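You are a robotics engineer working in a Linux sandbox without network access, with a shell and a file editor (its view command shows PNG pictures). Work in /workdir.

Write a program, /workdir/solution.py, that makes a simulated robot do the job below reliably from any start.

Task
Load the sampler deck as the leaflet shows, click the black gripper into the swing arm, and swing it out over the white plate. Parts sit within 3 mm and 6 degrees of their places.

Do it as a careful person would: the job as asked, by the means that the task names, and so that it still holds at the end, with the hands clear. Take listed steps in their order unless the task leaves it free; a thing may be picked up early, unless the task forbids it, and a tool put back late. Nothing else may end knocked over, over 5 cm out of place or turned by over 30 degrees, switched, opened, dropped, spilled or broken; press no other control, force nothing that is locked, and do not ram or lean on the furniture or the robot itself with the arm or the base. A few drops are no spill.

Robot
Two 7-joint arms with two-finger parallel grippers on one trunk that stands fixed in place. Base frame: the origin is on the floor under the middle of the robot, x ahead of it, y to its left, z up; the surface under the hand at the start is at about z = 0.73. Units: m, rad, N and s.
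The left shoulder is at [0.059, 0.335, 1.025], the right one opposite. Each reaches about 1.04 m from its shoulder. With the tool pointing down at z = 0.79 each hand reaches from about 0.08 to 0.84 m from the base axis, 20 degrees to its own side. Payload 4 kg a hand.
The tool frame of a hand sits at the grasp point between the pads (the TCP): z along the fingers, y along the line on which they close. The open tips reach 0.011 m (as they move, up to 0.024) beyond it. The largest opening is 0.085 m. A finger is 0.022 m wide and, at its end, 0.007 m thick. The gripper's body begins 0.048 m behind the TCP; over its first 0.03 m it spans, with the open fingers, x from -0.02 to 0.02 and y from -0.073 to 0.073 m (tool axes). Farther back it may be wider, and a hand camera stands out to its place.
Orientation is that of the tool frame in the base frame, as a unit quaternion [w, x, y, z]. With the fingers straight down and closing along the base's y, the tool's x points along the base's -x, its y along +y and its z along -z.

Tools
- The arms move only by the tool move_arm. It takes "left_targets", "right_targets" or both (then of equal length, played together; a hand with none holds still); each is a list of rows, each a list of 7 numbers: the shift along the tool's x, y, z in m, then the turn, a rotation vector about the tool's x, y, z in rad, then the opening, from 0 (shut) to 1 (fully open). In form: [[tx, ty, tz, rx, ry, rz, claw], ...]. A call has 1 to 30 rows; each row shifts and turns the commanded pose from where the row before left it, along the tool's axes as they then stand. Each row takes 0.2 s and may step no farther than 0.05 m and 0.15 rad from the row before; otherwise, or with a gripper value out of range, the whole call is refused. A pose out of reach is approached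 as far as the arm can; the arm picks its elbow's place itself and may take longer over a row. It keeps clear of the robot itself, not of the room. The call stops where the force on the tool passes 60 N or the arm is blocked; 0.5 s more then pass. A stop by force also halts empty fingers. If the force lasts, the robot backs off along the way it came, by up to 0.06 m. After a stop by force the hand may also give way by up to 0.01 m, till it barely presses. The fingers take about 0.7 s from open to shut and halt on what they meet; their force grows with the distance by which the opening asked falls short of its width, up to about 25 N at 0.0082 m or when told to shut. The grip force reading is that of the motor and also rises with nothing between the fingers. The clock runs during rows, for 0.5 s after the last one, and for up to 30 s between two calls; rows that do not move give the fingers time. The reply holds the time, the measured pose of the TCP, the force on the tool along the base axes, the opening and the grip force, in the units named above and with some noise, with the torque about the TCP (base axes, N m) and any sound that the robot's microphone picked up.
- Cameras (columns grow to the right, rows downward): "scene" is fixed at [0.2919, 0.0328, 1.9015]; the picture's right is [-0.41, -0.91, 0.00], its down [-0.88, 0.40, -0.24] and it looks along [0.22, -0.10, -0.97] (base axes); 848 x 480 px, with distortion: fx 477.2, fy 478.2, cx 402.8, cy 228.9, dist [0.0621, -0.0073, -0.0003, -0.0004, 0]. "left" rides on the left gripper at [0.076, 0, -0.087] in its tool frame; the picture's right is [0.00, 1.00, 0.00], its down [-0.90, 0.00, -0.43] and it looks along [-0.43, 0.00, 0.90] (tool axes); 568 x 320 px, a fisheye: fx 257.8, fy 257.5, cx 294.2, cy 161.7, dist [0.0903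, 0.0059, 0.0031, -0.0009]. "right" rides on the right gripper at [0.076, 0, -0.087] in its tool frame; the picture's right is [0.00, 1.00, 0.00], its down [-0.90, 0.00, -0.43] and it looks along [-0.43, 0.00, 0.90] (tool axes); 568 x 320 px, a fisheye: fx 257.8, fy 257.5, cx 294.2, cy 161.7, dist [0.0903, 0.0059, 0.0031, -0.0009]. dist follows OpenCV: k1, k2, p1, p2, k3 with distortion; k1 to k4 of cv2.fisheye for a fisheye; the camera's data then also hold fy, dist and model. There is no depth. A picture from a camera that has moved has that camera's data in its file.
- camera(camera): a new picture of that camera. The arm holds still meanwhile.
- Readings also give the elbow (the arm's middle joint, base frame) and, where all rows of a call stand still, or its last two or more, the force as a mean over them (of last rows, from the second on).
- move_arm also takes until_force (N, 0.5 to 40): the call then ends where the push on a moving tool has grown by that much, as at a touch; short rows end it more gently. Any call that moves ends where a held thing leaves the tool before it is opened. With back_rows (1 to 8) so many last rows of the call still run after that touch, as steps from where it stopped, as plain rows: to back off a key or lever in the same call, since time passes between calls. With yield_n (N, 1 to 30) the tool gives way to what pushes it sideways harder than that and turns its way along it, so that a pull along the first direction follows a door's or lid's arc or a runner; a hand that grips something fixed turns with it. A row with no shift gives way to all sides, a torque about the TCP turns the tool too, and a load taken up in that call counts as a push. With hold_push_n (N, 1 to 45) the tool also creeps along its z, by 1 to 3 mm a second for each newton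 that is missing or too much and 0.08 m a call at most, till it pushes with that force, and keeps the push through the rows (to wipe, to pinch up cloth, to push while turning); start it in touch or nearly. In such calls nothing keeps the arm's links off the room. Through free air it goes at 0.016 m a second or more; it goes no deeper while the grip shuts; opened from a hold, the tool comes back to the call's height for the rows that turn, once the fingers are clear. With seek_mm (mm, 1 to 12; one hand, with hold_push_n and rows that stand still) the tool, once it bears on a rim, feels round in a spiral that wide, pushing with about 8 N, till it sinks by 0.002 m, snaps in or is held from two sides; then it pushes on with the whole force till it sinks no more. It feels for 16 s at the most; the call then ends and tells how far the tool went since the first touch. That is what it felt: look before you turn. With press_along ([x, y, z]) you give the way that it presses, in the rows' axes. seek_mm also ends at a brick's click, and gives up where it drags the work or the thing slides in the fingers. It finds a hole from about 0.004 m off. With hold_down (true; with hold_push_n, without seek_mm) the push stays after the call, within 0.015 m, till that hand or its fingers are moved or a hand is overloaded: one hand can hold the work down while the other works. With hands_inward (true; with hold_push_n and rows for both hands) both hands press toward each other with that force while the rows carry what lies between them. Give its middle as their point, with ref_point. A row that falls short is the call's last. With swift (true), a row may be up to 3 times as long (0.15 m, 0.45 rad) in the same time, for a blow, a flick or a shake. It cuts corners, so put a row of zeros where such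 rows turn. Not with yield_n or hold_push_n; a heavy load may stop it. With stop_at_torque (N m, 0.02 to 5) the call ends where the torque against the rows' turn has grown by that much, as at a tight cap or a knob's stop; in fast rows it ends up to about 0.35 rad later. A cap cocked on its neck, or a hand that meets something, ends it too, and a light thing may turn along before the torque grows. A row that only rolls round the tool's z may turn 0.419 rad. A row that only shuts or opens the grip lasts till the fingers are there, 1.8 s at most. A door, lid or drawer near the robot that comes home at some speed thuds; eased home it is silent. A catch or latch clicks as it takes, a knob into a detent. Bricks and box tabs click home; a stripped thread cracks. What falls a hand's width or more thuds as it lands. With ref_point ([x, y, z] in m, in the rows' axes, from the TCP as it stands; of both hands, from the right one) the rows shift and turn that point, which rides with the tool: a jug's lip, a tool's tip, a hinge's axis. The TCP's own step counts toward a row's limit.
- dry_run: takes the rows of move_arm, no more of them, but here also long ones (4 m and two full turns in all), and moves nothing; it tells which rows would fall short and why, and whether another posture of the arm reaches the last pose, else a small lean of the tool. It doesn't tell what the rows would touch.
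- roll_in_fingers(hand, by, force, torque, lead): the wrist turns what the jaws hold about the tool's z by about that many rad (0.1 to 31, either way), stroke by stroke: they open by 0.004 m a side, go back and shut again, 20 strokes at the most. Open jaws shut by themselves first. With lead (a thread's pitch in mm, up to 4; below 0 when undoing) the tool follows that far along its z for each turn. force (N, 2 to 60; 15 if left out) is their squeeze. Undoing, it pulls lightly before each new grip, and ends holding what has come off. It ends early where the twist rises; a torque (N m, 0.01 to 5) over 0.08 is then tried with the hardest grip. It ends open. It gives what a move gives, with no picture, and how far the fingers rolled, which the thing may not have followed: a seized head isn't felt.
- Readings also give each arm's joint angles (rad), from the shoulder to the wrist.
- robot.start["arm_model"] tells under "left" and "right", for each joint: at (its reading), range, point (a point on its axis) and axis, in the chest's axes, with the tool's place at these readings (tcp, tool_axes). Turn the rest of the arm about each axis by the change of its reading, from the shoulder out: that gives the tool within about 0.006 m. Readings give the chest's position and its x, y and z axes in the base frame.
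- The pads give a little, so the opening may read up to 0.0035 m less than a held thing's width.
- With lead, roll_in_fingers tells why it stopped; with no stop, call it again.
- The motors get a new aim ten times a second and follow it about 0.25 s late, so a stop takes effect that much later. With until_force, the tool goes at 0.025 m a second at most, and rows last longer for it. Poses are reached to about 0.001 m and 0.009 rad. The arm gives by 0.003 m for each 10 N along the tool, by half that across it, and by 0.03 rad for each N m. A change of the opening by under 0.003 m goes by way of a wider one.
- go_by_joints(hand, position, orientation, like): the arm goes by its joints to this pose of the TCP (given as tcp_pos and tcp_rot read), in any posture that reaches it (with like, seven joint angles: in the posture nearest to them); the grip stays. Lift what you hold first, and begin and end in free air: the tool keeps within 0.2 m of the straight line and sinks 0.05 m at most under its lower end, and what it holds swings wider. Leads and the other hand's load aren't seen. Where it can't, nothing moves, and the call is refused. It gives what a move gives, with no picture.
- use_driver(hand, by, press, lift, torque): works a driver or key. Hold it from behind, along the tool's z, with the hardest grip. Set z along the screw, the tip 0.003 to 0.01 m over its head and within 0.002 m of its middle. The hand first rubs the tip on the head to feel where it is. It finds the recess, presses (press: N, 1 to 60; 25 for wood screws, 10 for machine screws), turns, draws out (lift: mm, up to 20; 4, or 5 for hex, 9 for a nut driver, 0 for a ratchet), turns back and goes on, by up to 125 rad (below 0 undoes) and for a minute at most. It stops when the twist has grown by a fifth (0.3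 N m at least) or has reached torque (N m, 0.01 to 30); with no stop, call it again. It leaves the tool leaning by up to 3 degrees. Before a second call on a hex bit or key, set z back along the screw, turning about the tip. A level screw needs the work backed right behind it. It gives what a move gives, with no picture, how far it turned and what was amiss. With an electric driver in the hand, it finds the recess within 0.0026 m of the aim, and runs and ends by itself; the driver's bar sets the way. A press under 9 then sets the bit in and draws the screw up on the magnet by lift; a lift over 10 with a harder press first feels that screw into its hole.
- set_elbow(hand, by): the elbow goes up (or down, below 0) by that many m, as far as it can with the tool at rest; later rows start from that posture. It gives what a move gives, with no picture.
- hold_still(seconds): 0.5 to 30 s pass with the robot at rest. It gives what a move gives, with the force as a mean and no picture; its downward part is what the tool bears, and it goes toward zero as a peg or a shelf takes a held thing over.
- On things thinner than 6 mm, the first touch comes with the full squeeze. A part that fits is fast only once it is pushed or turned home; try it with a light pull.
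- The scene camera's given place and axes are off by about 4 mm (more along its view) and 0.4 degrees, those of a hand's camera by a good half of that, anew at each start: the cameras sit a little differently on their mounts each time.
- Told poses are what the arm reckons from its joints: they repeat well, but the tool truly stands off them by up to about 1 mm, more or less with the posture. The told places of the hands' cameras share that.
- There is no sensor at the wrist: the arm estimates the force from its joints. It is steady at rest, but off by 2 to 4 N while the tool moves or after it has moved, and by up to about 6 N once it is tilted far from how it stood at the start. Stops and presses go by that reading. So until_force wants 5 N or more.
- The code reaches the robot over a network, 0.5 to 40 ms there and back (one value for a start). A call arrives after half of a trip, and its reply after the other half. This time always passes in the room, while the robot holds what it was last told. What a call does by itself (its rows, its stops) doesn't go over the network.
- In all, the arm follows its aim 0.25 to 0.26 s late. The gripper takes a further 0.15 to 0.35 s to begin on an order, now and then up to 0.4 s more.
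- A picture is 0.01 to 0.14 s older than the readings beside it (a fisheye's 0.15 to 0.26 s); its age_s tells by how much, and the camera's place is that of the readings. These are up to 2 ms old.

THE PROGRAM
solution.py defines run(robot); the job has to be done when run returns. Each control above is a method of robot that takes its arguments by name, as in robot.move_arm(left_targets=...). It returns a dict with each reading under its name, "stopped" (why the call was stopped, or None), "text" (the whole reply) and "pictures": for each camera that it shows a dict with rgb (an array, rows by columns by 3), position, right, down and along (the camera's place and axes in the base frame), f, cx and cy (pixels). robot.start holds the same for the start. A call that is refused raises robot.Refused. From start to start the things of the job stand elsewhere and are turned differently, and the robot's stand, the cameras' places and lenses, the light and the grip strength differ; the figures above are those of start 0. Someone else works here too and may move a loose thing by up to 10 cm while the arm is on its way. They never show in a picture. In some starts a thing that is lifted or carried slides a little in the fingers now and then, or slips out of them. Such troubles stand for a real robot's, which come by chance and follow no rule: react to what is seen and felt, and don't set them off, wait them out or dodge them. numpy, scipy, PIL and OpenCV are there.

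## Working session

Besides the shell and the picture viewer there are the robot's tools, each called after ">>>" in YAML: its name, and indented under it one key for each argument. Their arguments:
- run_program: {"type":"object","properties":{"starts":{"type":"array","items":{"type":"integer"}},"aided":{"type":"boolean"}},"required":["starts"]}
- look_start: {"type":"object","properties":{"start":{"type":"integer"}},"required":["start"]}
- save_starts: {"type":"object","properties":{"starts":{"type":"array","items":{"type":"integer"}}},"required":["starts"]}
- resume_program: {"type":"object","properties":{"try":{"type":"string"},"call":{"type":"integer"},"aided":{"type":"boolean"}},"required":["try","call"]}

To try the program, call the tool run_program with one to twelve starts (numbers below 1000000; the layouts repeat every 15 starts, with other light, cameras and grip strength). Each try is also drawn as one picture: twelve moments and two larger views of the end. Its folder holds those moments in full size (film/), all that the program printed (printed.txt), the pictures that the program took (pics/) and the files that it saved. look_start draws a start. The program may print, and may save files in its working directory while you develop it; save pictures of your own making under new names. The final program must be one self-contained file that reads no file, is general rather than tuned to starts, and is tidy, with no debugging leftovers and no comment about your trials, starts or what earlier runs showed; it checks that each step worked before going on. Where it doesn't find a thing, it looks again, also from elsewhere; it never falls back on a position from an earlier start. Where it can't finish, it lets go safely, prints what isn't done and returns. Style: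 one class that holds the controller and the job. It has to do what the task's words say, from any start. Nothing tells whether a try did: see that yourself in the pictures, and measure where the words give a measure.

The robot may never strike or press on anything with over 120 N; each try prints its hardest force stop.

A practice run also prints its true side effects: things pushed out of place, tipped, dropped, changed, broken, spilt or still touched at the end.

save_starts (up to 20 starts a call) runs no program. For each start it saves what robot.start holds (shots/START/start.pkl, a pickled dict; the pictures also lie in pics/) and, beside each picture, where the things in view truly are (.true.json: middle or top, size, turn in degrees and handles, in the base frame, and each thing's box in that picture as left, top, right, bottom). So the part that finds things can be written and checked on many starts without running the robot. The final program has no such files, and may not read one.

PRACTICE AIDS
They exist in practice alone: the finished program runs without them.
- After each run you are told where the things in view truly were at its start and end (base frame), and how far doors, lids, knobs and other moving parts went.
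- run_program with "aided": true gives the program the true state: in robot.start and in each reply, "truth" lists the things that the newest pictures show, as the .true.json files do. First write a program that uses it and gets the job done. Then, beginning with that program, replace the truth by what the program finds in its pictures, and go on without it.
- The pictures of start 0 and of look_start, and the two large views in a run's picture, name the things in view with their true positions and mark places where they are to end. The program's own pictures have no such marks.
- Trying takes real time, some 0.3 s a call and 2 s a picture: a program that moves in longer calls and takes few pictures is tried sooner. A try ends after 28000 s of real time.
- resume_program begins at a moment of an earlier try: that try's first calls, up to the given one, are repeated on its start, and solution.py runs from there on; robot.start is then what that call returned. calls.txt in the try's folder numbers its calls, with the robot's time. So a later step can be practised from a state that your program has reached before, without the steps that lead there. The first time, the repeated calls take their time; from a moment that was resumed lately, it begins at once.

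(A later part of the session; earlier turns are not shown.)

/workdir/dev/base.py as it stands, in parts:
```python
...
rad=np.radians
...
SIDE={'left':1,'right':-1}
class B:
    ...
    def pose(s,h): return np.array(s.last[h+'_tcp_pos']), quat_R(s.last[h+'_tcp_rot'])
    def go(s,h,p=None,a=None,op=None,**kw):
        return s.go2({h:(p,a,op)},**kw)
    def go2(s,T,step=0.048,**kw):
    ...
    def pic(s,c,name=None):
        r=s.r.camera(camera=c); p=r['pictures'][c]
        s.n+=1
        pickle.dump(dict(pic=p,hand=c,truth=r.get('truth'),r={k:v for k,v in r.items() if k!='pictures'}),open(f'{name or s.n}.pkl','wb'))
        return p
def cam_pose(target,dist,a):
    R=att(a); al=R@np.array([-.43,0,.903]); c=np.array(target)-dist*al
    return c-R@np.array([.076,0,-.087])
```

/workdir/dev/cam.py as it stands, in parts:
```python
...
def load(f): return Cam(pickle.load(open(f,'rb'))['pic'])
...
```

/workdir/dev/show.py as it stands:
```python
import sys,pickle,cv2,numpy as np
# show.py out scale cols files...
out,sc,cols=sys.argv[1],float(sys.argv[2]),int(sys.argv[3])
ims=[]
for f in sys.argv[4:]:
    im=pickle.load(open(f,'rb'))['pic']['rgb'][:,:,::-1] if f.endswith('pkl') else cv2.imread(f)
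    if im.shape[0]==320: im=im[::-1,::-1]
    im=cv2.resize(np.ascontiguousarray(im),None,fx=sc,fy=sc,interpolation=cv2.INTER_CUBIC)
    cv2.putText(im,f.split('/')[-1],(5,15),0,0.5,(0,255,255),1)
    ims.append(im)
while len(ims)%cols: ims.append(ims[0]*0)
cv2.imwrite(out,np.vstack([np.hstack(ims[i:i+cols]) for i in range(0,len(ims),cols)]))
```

```bash
cd /workdir; R=runs/005_start0; grep -E '^(go|/|right hand|stopp)' $R/printed.txt | head -32 | cut -c1-260;  python3 dev/show.py v/a.png 1.5 2 $R/h[0-4].pkl $R/f3.pkl $R/w[01].pkl
```

```text
/workdir/runs/005_start0 True 2
go left [0.45 0.3  1.05] err [ 0.2 -0.3  1.6] [ 0.003 -0.    -0.003] F [-1.2, -1.7, -0.4] op 0.0853 0.0 None t 5.3 rt 4.3 [-0.037, 0.211, -0.141, 1.602, 0.035, 1.33, 1.463]
go right [ 0.45 -0.1   1.  ] err [ 0.1  0.1 -0.3] [ 0.    -0.002 -0.004] F [-1.3, -1.1, 0.7] op 0.0853 0.0 None t 5.3 rt 4.3 [0.367, 0.394, -0.239, 1.529, 0.098, 1.227, -0.625]
go left [0.45 0.18 1.02] err [-0.4  0.1  1.7] [-0.    -0.005 -0.004] F [-7.7, -3.0, -3.8] op 0.0853 0.1 None t 7.8 rt 2.6 [-0.562, 0.651, -0.278, 1.934, -1.051, 1.405, 2.545]
go right [ 0.45 -0.1   1.  ] err [0.4 0.5 0.1] [-0.003 -0.    -0.   ] F [-1.5, -0.3, 0.6] op 0.0853 0.1 None t 10.8 rt 1.8 [0.131, 0.454, -0.607, 1.513, 0.269, 1.26, 0.796]
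go left [0.45 0.22 1.02] err [0.1 0.5 0.8] [ 0.001 -0.004 -0.001] F [-7.4, -3.5, -4.6] op 0.0853 0.0 None t 11.5 rt 1.3 [-0.627, 0.67, -0.25, 1.881, -0.983, 1.477, 2.536]
go left [0.45 0.14 1.  ] err [-0.2  0.   0.9] [-0.001 -0.003 -0.004] F [-6.6, -1.5, -4.1] op 0.0853 0.1 None t 12.4 rt 0.7 [-0.497, 0.689, -0.319, 1.983, -1.119, 1.295, 2.595]
go right [ 0.45 -0.1   1.  ] err [-0.1  0.4 -0.2] [-0.001  0.001 -0.   ] F [-1.4, 0.3, 0.5] op 0.0853 0.0 None t 17.7 rt 3.0 [0.6, 0.38, 0.098, 1.534, -0.038, 1.229, -2.066]
go right [ 0.45 -0.1   1.  ] err [ 0.3  0.2 -0.2] [-0.001  0.001  0.003] F [-1.5, 0.3, 0.4] op 0.0251 0.1 None t 19.0 rt 0.9 [0.599, 0.382, 0.098, 1.534, -0.038, 1.229, -2.065]
go right [ 0.45 -0.1   1.  ] err [ 0.3  0.2 -0.1] [-0.001  0.001  0.003] F [-1.6, 0.4, 0.3] op 0.0251 0.0 None t 19.7 rt 0.5 [0.599, 0.382, 0.098, 1.534, -0.038, 1.229, -2.065]
go right [ 0.45 -0.1   1.  ] err [ 0.3  0.2 -0.1] [-0.001  0.001  0.003] F [-1.7, 0.3, 0.2] op 0.0251 0.1 None t 20.4 rt 0.5 [0.599, 0.382, 0.098, 1.534, -0.038, 1.229, -2.065]
go right [ 0.45 -0.1   1.  ] err [ 0.3  0.2 -0.2] [-0.001  0.001  0.003] F [-1.7, 0.4, 0.4] op 0.0 18.9 None t 21.7 rt 0.8 [0.599, 0.382, 0.098, 1.534, -0.038, 1.229, -2.065]
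go right [ 0.45 -0.1   1.  ] err [ 0.3  0.2 -0.2] [-0.001  0.001 -0.   ] F [-1.6, 0.4, 0.4] op 0.0 19.1 None t 22.4 rt 0.5 [0.599, 0.382, 0.098, 1.534, -0.038, 1.229, -2.065]
go left [0.4  0.45 1.05] err [-0.6  0.4  1.2] [-0.004 -0.001 -0.003] F [-1.7, -1.6, -1.0] op 0.0853 0.1 None t 24.9 rt 1.7 [-0.398, 0.136, -0.058, 1.695, 0.003, 1.311, 1.913]
go right [ 0.36 -0.3   0.9 ] err [-0.2  0.2 -0.1] [ 0.002 -0.004  0.006] F [-1.4, 1.0, 0.4] op 0.0 18.8 None t 27.9 rt 3.1 [0.021, 0.202, -0.086, 2.178, 0.024, 0.757, -0.119]
go right [ 0.36 -0.3   0.9 ] err [-0.3 -0.3  0.1] [-0.002 -0.004  0.004] F [-1.3, 0.4, 0.6] op 0.0 18.9 None t 28.6 rt 0.6 [0.023, 0.202, -0.084, 2.178, 0.026, 0.759, -0.122]
go right [ 0.3605 -0.3     0.9   ] err [0.5 0.  0.2] [-0.002 -0.004  0.002] F [-1.3, 0.3, 0.6] op 0.0 19.5 None t 29.2 rt 0.7 [0.024, 0.204, -0.084, 2.175, 0.026, 0.759, -0.124]
go right [ 0.361 -0.3    0.9  ] err [0.  0.  0.1] [-0.002 -0.004  0.002] F [-1.3, 0.3, 0.6] op 0.0 18.8 None t 30.0 rt 0.6 [0.024, 0.204, -0.084, 2.175, 0.026, 0.759, -0.124]
go right [ 0.3615 -0.3     0.9   ] err [ 0.5 -0.5  0.1] [-0.002 -0.004  0.002] F [-1.0, 0.5, 0.3] op 0.0 18.8 None t 30.7 rt 1.4 [0.023, 0.206, -0.084, 2.173, 0.026, 0.761, -0.122]
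go right [ 0.3615 -0.299   0.9   ] err [-0.3  0.   0.1] [-0.002 -0.004  0.004] F [-1.0, 0.5, 0.4] op 0.0 18.9 None t 31.4 rt 0.6 [0.026, 0.206, -0.086, 2.173, 0.028, 0.759, -0.127]
go right [ 0.3615 -0.3     0.9   ] err [ 0.5 -0.5  0.3] [ 0.    -0.004  0.002] F [-0.8, 0.7, 0.1] op 0.0 19.5 None t 32.1 rt 0.5 [0.023, 0.206, -0.084, 2.173, 0.026, 0.761, -0.12]
go right [ 0.3615 -0.3     0.85  ] err [ 0.  -0.3 -0.5] [-0.002 -0.002  0.004] F [-1.0, 0.4, -0.1] op 0.0 19.2 None t 33.0 rt 0.7 [0.037, 0.325, -0.073, 2.248, 0.047, 0.569, -0.141]
go right [ 0.3615 -0.3     0.8   ] err [ 0.2  0.1 -0.1] [-0.002 -0.002  0.002] F [-0.6, -0.8, 1.5] op 0.0 18.8 None t 33.9 rt 0.8 [0.056, 0.463, -0.052, 2.304, 0.066, 0.375, -0.162]
go right [ 0.3615 -0.3     0.78  ] err [-0.2 -0.2 -0.3] [-0.002 -0.002  0.004] F [-1.5, -0.2, 1.2] op 0.0 19.1 None t 34.6 rt 0.5 [0.065, 0.524, -0.04, 2.32, 0.073, 0.298, -0.168]
go right [ 0.36  -0.3    0.745] err [-0.1 -0.6  8.8] [-0.002 -0.002  0.002] F [-1.4, 0.3, 2.0] op 0.0 18.4 stopped in row 9 (right hand): the force on the tool changed by as much as was asked; the commanded pose now lies on the row's line, as far along as the 
stopped in row 9 (right hand): the force on the tool changed by as much as was asked; the commanded pose now lies on the row's line, as far along as the tool got
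go right [ 0.3599 -0.3006  0.7538] err [ 0.  -0.1  0. ] [-0.002 -0.004  0.002] F [-1.6, 0.0, 1.6] op 0.0 18.9 None t 37.6 rt 1.3 [0.077, 0.604, -0.024, 2.34, 0.079, 0.197, -0.171]
go right [ 0.3599 -0.3006  0.7638] err [1.2 0.3 0.1] [ 0.002  0.    -0.006] F [-1.0, -0.2, 0.5] op 0.0 18.9 None t 38.4 rt 0.7 [0.066, 0.572, -0.035, 2.328, 0.073, 0.241, -0.171]
go right [ 0.3599 -0.3006  0.7638] err [ 0.7  0.2 -0.2] [ 0.002  0.    -0.004] F [-1.5, -0.2, 0.8] op 0.0 19.5 None t 39.1 rt 0.5 [0.066, 0.574, -0.035, 2.328, 0.073, 0.241, -0.171]
go right [ 0.36  -0.3    0.745] err [-0.1  0.   9. ] [ 0.     0.    -0.004] F [-1.1, -0.3, 1.7] op 0.0 18.8 stopped in row 8 (right hand): the force on the tool changed by as much as was asked; the commanded pose now lies on the row's line, as far along as the
go right [ 0.36 -0.3   0.9 ] err [ 0.2 -0.1  0.3] [ 0.002 -0.002 -0.004] F [-1.5, -0.7, -0.1] op 0.0 19.0 None t 42.5 rt 1.0 [0.021, 0.204, -0.084, 2.176, 0.023, 0.761, -0.124]
go right [ 1.   -0.4   0.95] err [-237.    38.2  -20.1] [ 0.002 -0.002  0.004] F [-1.7, 0.2, 1.2] op 0.0 18.8 None t 45.8 rt 2.8 [-0.047, 1.267, -0.005, 0.019, 0.003, 1.854, 0.051]
```

View /workdir/v/a.png

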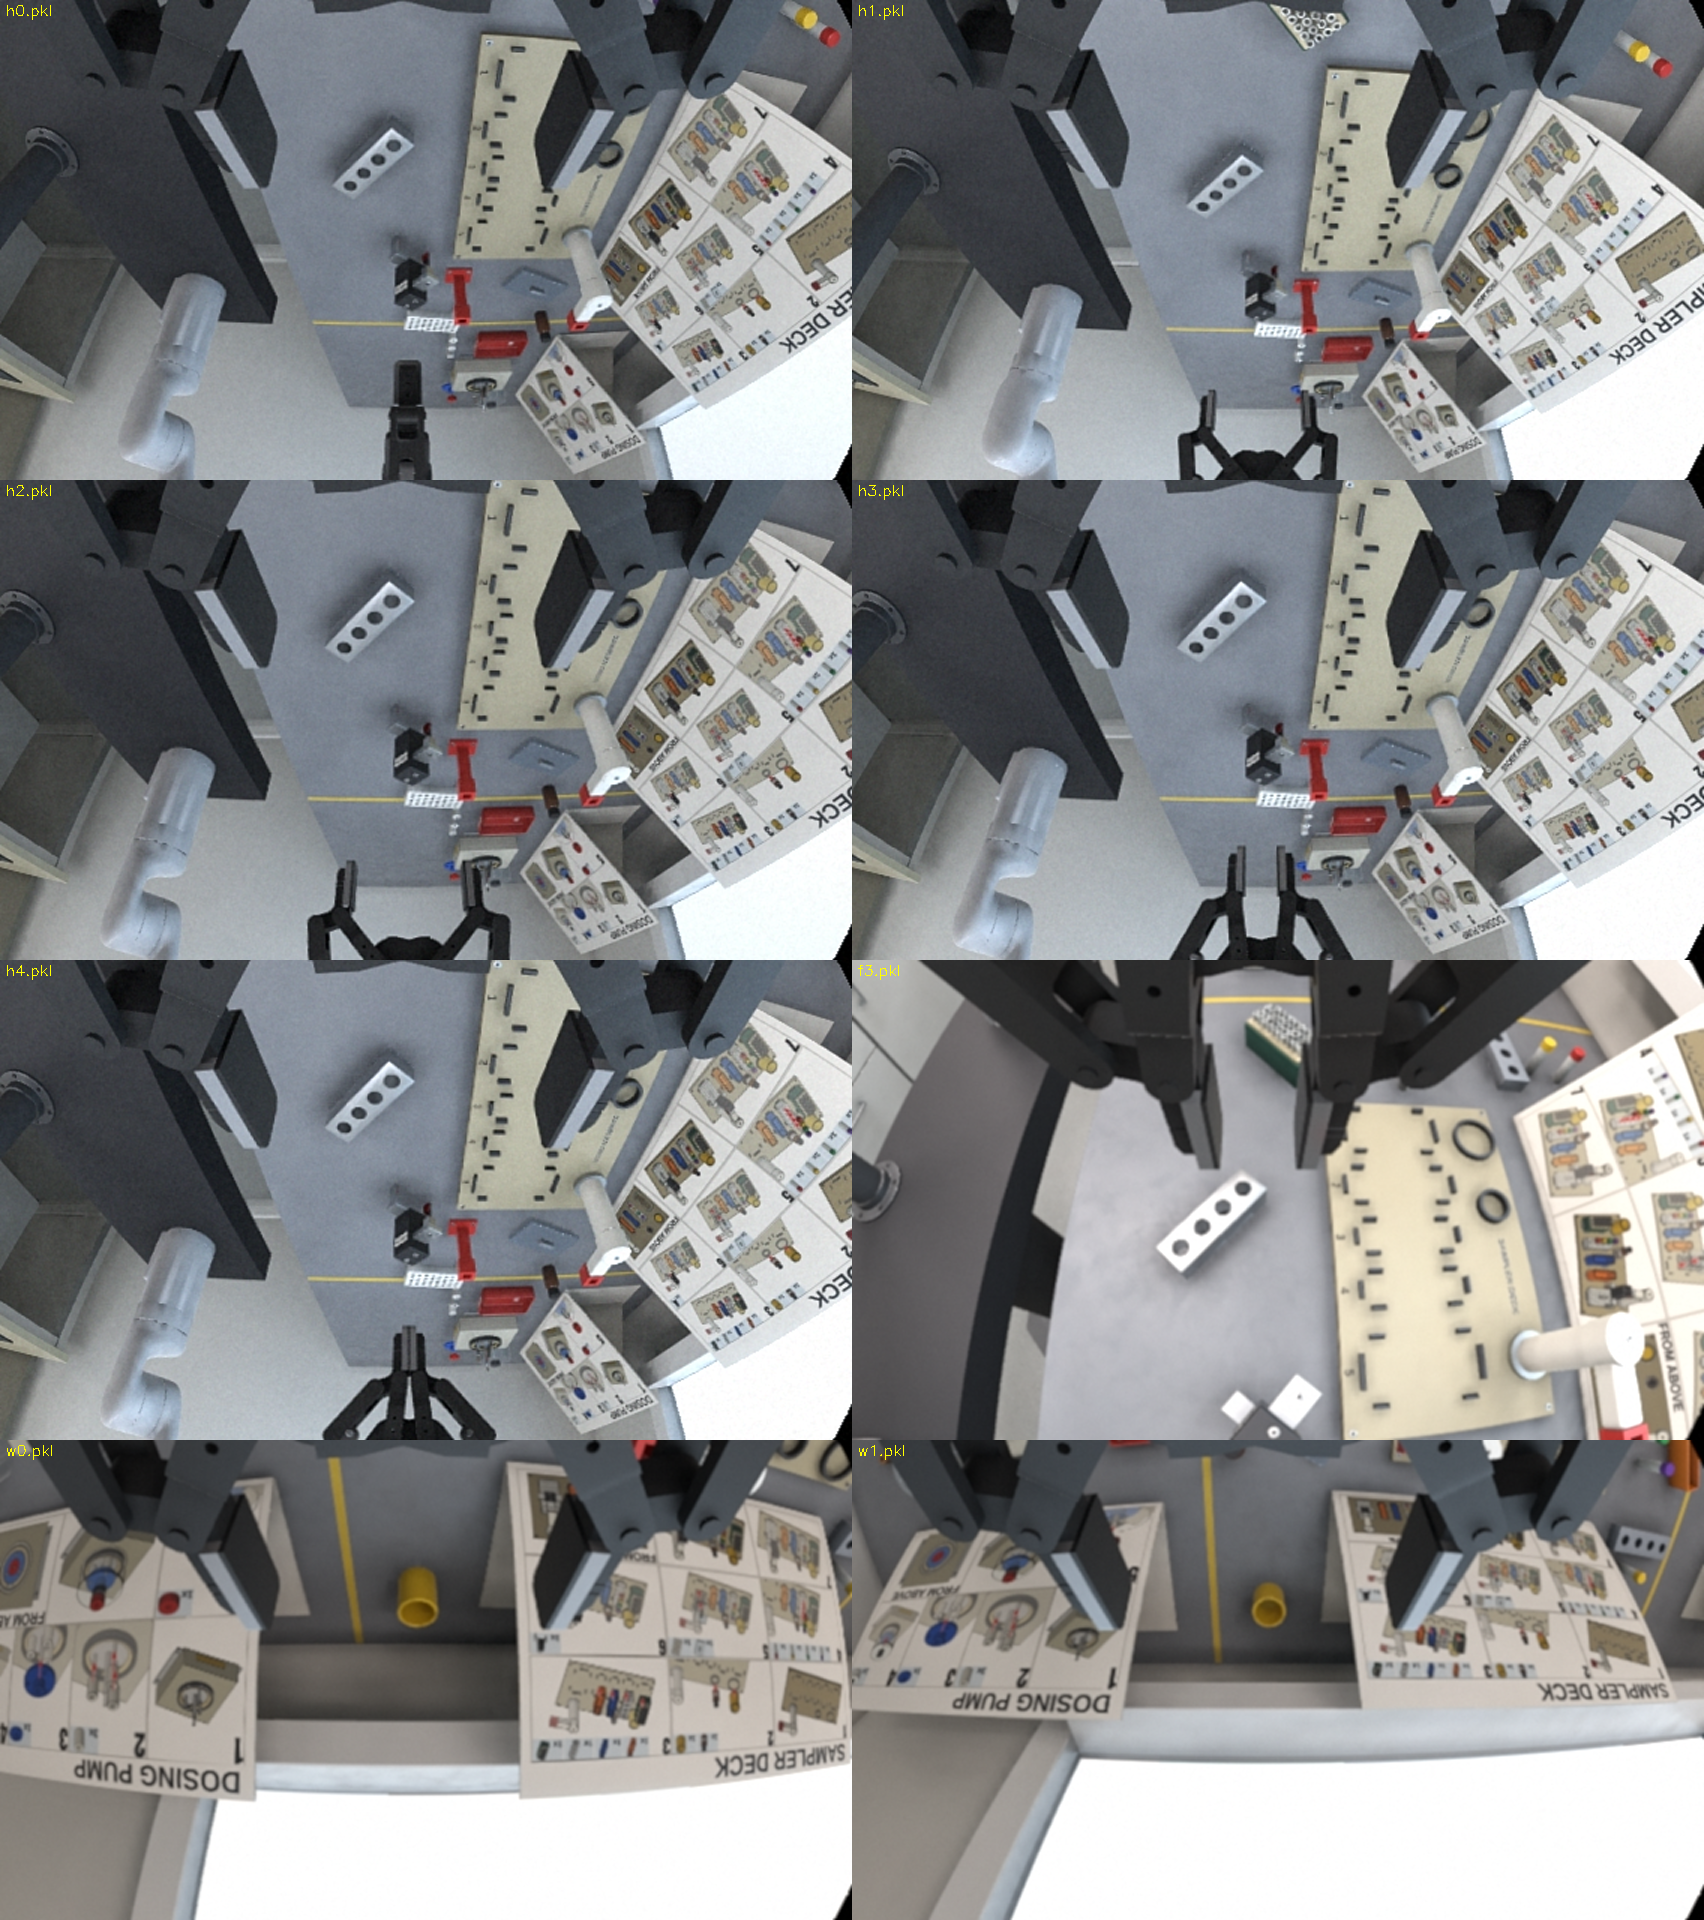

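```bash
cd /workdir; python3 - <<'E'
import json,numpy as np
import matplotlib
E
python3 - <<'E'
import json,numpy as np,cv2
im=np.full((800,1400,3),255,np.uint8)
def px(x,y): return (int(700-y*1000),int(400-x*1000))
cv2.rectangle(im,px(.105,.175),px(-.105,-.175),(0,0,0),1)
col={'tip rack':(0,90,0),'tube block':(150,150,150),'blue trough':(255,0,0),'orange trough':(0,120,255),'assay plate':(200,0,200),'plate cover':(255,200,0),'dye vial':(0,40,120),'waste cup':(0,200,220),'plate gripper':(0,0,0)}
A=[]
for s in range(15):
    T={t['name']:t for t in json.load(open(f'shots/{s}/pics/000_scene.true.json'))['things']}
    D=np.array(T['swing arm']['pivot'][:2])+[-.085,.115]
    print(s,D.round(3),end='; ')
    for n,t in T.items():
        if n in col or n.endswith('cryo tube'):
            c=np.array(t['centre'][:2])-D; A.append(c); a=np.radians(t['yaw']); R=np.array([[np.cos(a),-np.sin(a)],[np.sin(a),np.cos(a)]])
            P=np.array([[1,1],[1,-1],[-1,-1],[-1,1]])*np.array(t['size'][:2])/2@R.T+c
            cv2.polylines(im,[np.array([px(*p) for p in P])],True,col.get(n,(0,0,255)),2); cv2.putText(im,str(s),px(*c),0,.4,(0,0,0))
A=np.array(A); print(A.min(0),A.max(0))
cv2.imwrite('v/a.png',im)
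E
cat dev/base.py > solution.py; cat >> solution.py <<'E'
def run(robot):
    b=B(robot); pi=np.pi; b.verbose=False
    T={t['name']:t for t in robot.start['truth']}
    D=np.array(T['swing arm']['pivot'][:2])+[-.085,.115]
    def at(x,y,z): return np.array([D[0]+x,D[1]+y,z])
    def view(h,t,d,yaw,lx,ly=0):
        a=[SIDE[h]*rad(yaw),rad(lx),rad(ly)]
        return (cam_pose(t,d,a),a,None)
    k=0
    for x,yl,yr in [(-.19,.37,-.11),(0,.37,-.11),(.17,.37,-.11),(.17,.15,-.33),(0,.15,-.33),(-.19,.15,-.33)]:
        b.go2({'left':view('left',at(x,yl,.73),.38,180,25 if x<.1 else 35),'right':view('right',at(x,yr,.73),.38,180,25 if x<.1 else 35)})
        print(b.last['stopped'],[np.round((b.pose(h)[0]-b.aim[h][0])*1000) for h in SIDE], [k for k in b.last if 'reach' in k])
        b.pic('left',f'L{k}'); b.pic('right',f'R{k}'); k+=1
    park={'left':([.38,.5,1.05],[pi,0,0],None),'right':([.38,-.5,1.05],[-pi,0,0],None)}
    for h,o in (('left','right'),('right','left')):
        s=SIDE[h]
        V=[(at(0,.0,.74),.27,180,25,0),(at(-.02,.03,.74),.27,270,0,0),(at(-.02,0,.74),.27,90,0,-15*s),(at(-.02,0,.74),.25,45,5,0)]
        for i,v in enumerate(V):
            b.go2({h:view(h,*v),o:park[o]})
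            print(b.last['stopped'],[np.round((b.pose(h)[0]-b.aim[h][0])*1000) for h in SIDE], [k for k in b.last if 'reach' in k])
            b.pic(h,f'C{h[0]}{i}')
        if h=='right':
            b.go(h,b.aim[h][0]*[1,1,0]+[0,0,.95])
            b.go2({h:view(h,at(.19,-.11,.785),.21,180,45)}); b.pic(h,'leaf')
            print([k for k in b.last if 'reach' in k])
        b.go(h,b.aim[h][0]*[1,1,0]+[0,0,1.0])
E
```

```text
0 [ 0.62 -0.06]; 1 [ 0.57 -0.01]; 2 [ 0.57 -0.06]; 3 [ 0.62 -0.06]; 4 [ 0.62 -0.01]; 5 [0.57 0.14]; 6 [ 0.62 -0.01]; 7 [ 0.57 -0.01]; 8 [ 0.57 -0.06]; 9 [0.57 0.04]; 10 [ 0.67 -0.16]; 11 [ 0.57 -0.11]; 12 [ 0.57 -0.16]; 13 [ 0.57 -0.06]; 14 [ 0.57 -0.16]; [-0.279 -0.423] [0.312 0.458]Traceback (most recent call last):
  File "<stdin>", line 2, in <module>
ModuleNotFoundError: No module named 'matplotlib'
```

View /workdir/v/a.png

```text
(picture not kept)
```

>>> run_program:
  starts: [0,10]
  aided: true

```text
start 0: the program ran to its end; ended at 53 s after 39 calls; force stops 0; side effects: none; picture: runs/006_start0/film.png
truly, at the start (base frame, m): tip rack middle [0.479, 0.197, 0.757], turned 39.0 degrees; tube block middle [0.406, -0.037, 0.745], turned -43.0 degrees; blue trough middle [0.559, 0.398, 0.751], turned -135.0 degrees; orange trough middle [0.64, 0.257, 0.751], turned -64.0 degrees; assay plate middle [0.498, -0.441, 0.739], turned -98.0 degrees; plate cover middle [0.68, -0.322, 0.741], turned -118.0 degrees; dye vial middle [0.72, -0.433, 0.761], turned 23.0 degrees; waste cup middle [0.927, -0.39, 0.757], turned 35.0 degrees; red cryo tube middle [0.885, 0.189, 0.762], turned 45.0 degrees; yellow cryo tube middle [0.837, 0.199, 0.762], turned 163.0 degrees; green cryo tube middle [0.629,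 0.152, 0.762], turned -175.0 degrees; purple cryo tube middle [0.669, 0.18, 0.762], turned 117.0 degrees; plate gripper middle [0.463, -0.205, 0.782], turned 50.0 degrees; swing arm middle [0.705, -0.2, 0.849], turned to 0.0 degrees (shut 0.0, open 90.0); roller middle [0.545, -0.501, 0.742], turned -90.0 degrees; blue fitting middle [0.411, 0.518, 0.736], turned 0.0 degrees
truly, at the end (base frame, m): tip rack middle [0.479, 0.197, 0.757], turned 39.0 degrees; tube block middle [0.406, -0.037, 0.745], turned -43.0 degrees; blue trough middle [0.559, 0.398, 0.751], turned -135.0 degrees; orange trough middle [0.64, 0.257, 0.751], turned -64.0 degrees; assay plate middle [0.498, -0.441, 0.739], turned -98.0 degrees; plate cover middle [0.68, -0.322, 0.741], turned -118.0 degrees; dye vial middle [0.72, -0.433, 0.761], turned 23.0 degrees; waste cup middle [0.927, -0.39, 0.757], turned 35.0 degrees; red cryo tube middle [0.885, 0.189, 0.762], turned 45.0 degrees; yellow cryo tube middle [0.837, 0.199, 0.762], turned 163.0 degrees; green cryo tube middle [0.629, 0.152, 0.762], turned -175.0 degrees; purple cryo tube middle [0.669, 0.18, 0.762], turned 117.0 degrees; plate gripper middle [0.463, -0.205, 0.782], turned 50.0 degrees; swing arm middle [0.705, -0.2, 0.849], turned to 0.0 degrees (shut 0.0, open 90.0); deck leaflet middle [0.871, -0.099, 0.863], turned -90.0 degrees; yellow fitting middle [0.374, 0.53, 0.736], turned 0.0 degrees
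truly, parts that move: swing arm turns from 0 (shut) to 90 (open) degrees: 0 at the start, 0 to 0 on the way, 0 at the end
None [array([-0.,  0., -0.]), array([-1., -0., -0.])] []
None [array([-0.,  0.,  1.]), array([-1.,  0.,  1.])] []
None [array([-1., -0.,  0.]), array([-1., -0.,  0.])] []
None [array([-1.,  1.,  1.]), array([-0.,  1., -0.])] []
None [array([0., 2., 0.]), array([ 1.,  0., -1.])] []
None [array([ 0., -1.,  0.]), array([ 0., -0., -0.])] []
None [array([-0.,  0.,  1.]), array([ 0.,  0., -0.])] []
None [array([-0., -0.,  1.]), array([ 0.,  0., -0.])] []
None [array([-1.,  0.,  0.]), array([ 0.,  0., -0.])] []
None [array([-0.,  0.,  0.]), array([ 0.,  0., -0.])] []
None [array([ 0., -1.,  0.]), array([ 0., -1., -0.])] []
None [array([-1.,  0.,  0.]), array([-0., -1., -0.])] []
None [array([-1.,  0.,  0.]), array([ 0., -0.,  0.])] []
None [array([-1.,  0.,  0.]), array([-0., -1., -0.])] []
[]

start 10: the program crashed; ended at 21 s after 25 calls; force stops 0; side effects: none; picture: runs/006_start10/film.png
truly, at the start (base frame, m): tip rack middle [0.5, 0.181, 0.757], turned 40.0 degrees; tube block middle [0.407, -0.03, 0.745], turned -2.0 degrees; blue trough middle [0.752, 0.263, 0.751], turned 89.0 degrees; orange trough middle [0.603, 0.103, 0.751], turned -178.0 degrees; assay plate middle [0.752, -0.493, 0.739], turned -105.0 degrees; plate cover middle [0.901, -0.474, 0.741], turned 10.0 degrees; dye vial middle [0.521, -0.49, 0.761], turned -151.0 degrees; waste cup middle [0.689, -0.39, 0.757], turned -14.0 degrees; red cryo tube middle [0.479, -0.062, 0.762], turned -52.0 degrees; yellow cryo tube middle [0.965, 0.161, 0.762], turned -171.0 degrees; green cryo tube middle [0.717, 0.204, 0.762], turned -75.0 degrees; purple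 cryo tube middle [0.759, 0.154, 0.762], turned 122.0 degrees; plate gripper middle [0.47, -0.143, 0.782], turned 105.0 degrees; swing arm middle [0.755, -0.3, 0.849], turned to 0.0 degrees (shut 0.0, open 90.0); blue fitting middle [0.461, 0.418, 0.736], turned 0.0 degrees; white fitting middle [0.387, 0.418, 0.736], turned 0.0 degrees
truly, at the end (base frame, m): tip rack middle [0.5, 0.181, 0.757], turned 40.0 degrees; tube block middle [0.407, -0.03, 0.745], turned -2.0 degrees; blue trough middle [0.752, 0.263, 0.751], turned 89.0 degrees; orange trough middle [0.603, 0.103, 0.751], turned -178.0 degrees; assay plate middle [0.752, -0.493, 0.739], turned -105.0 degrees; plate cover middle [0.901, -0.474, 0.741], turned 10.0 degrees; dye vial middle [0.521, -0.49, 0.761], turned -151.0 degrees; waste cup middle [0.689, -0.39, 0.757], turned -14.0 degrees; red cryo tube middle [0.479, -0.062, 0.762], turned -52.0 degrees; yellow cryo tube middle [0.965, 0.161, 0.762], turned -171.0 degrees; green cryo tube middle [0.717, 0.204, 0.762], turned -75.0 degrees; purple cryo tube middle [0.759, 0.154, 0.762], turned 122.0 degrees; plate gripper middle [0.47, -0.143, 0.782], turned 105.0 degrees; swing arm middle [0.755, -0.3, 0.849], turned to 0.0 degrees (shut 0.0, open 90.0); deck leaflet middle [0.944, -0.168, 0.863], turned -90.0 degrees; cryo tube stand middle [0.84, 0.125, 0.742], turned -90.0 degrees
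truly, parts that move: swing arm turns from 0 (shut) to 90 (open) degrees: 0 at the start, 0 to 0 on the way, 0 at the end
None [array([-0.,  0.,  1.]), array([ 0.,  0., -0.])] []
None [array([-1., -1.,  1.]), array([-1., -0.,  1.])] []
None [array([-1., -1.,  0.]), array([-0., -1.,  1.])] []
None [array([-2., -1., -1.]), array([-0.,  1., -0.])] []
None [array([-1., -1., -0.]), array([-0.,  0., -0.])] []
None [array([-0.,  0.,  0.]), array([-1., -0.,  0.])] []
None [array([0., 0., 0.]), array([-1., -0., -0.])] []
None [array([0., 0., 0.]), array([-1., -0., -0.])] ['left hand out of reach, approached as far as the arm can']
None [array([0., 0., 0.]), array([-1., -0., -0.])] ['left hand out of reach, approached as far as the arm can']
Traceback (most recent call last):
  File "solution.py", line 66, in run
    b.go2({h:view(h,*v),o:park[o]})
    ~~~~~^^^^^^^^^^^^^^^^^^^^^^^^^^
  File "solution.py", line 34, in go2
    s.last=s.r.move_arm(**{h+'_targets':rows[h][i:i+30] for h in rows},**kw)
           ~~~~~~~~~~~~^^^^^^^^^^^^^^^^^^^^^^^^^^^^^^^^^^^^^^^^^^^^^^^^^^^^^
Refused: row 1 steps farther than a row can; nothing moved
```

```bash
cd /workdir; ls runs
```

```text
002_start1
003_start0
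004_start0
005_start0
006_start0
006_start10
```

```bash
cd /workdir; sed -i 's/if im.shape\[0\]==320: im=im\[::-1,::-1\]/pass/' dev/show.py; R=runs/006_start0; python3 dev/show.py v/a.png 0.85 4 $R/L2.pkl $R/L3.pkl $R/R2.pkl $R/R3.pkl $R/L1.pkl $R/L4.pkl $R/R1.pkl $R/R4.pkl $R/L0.pkl $R/L5.pkl $R/R0.pkl $R/R5.pkl $R/Cl*.pkl $R/Cr*.pkl; python3 dev/show.py v/b.png 2.5 1 $R/leaf.pkl
```

```text
(no output)
```

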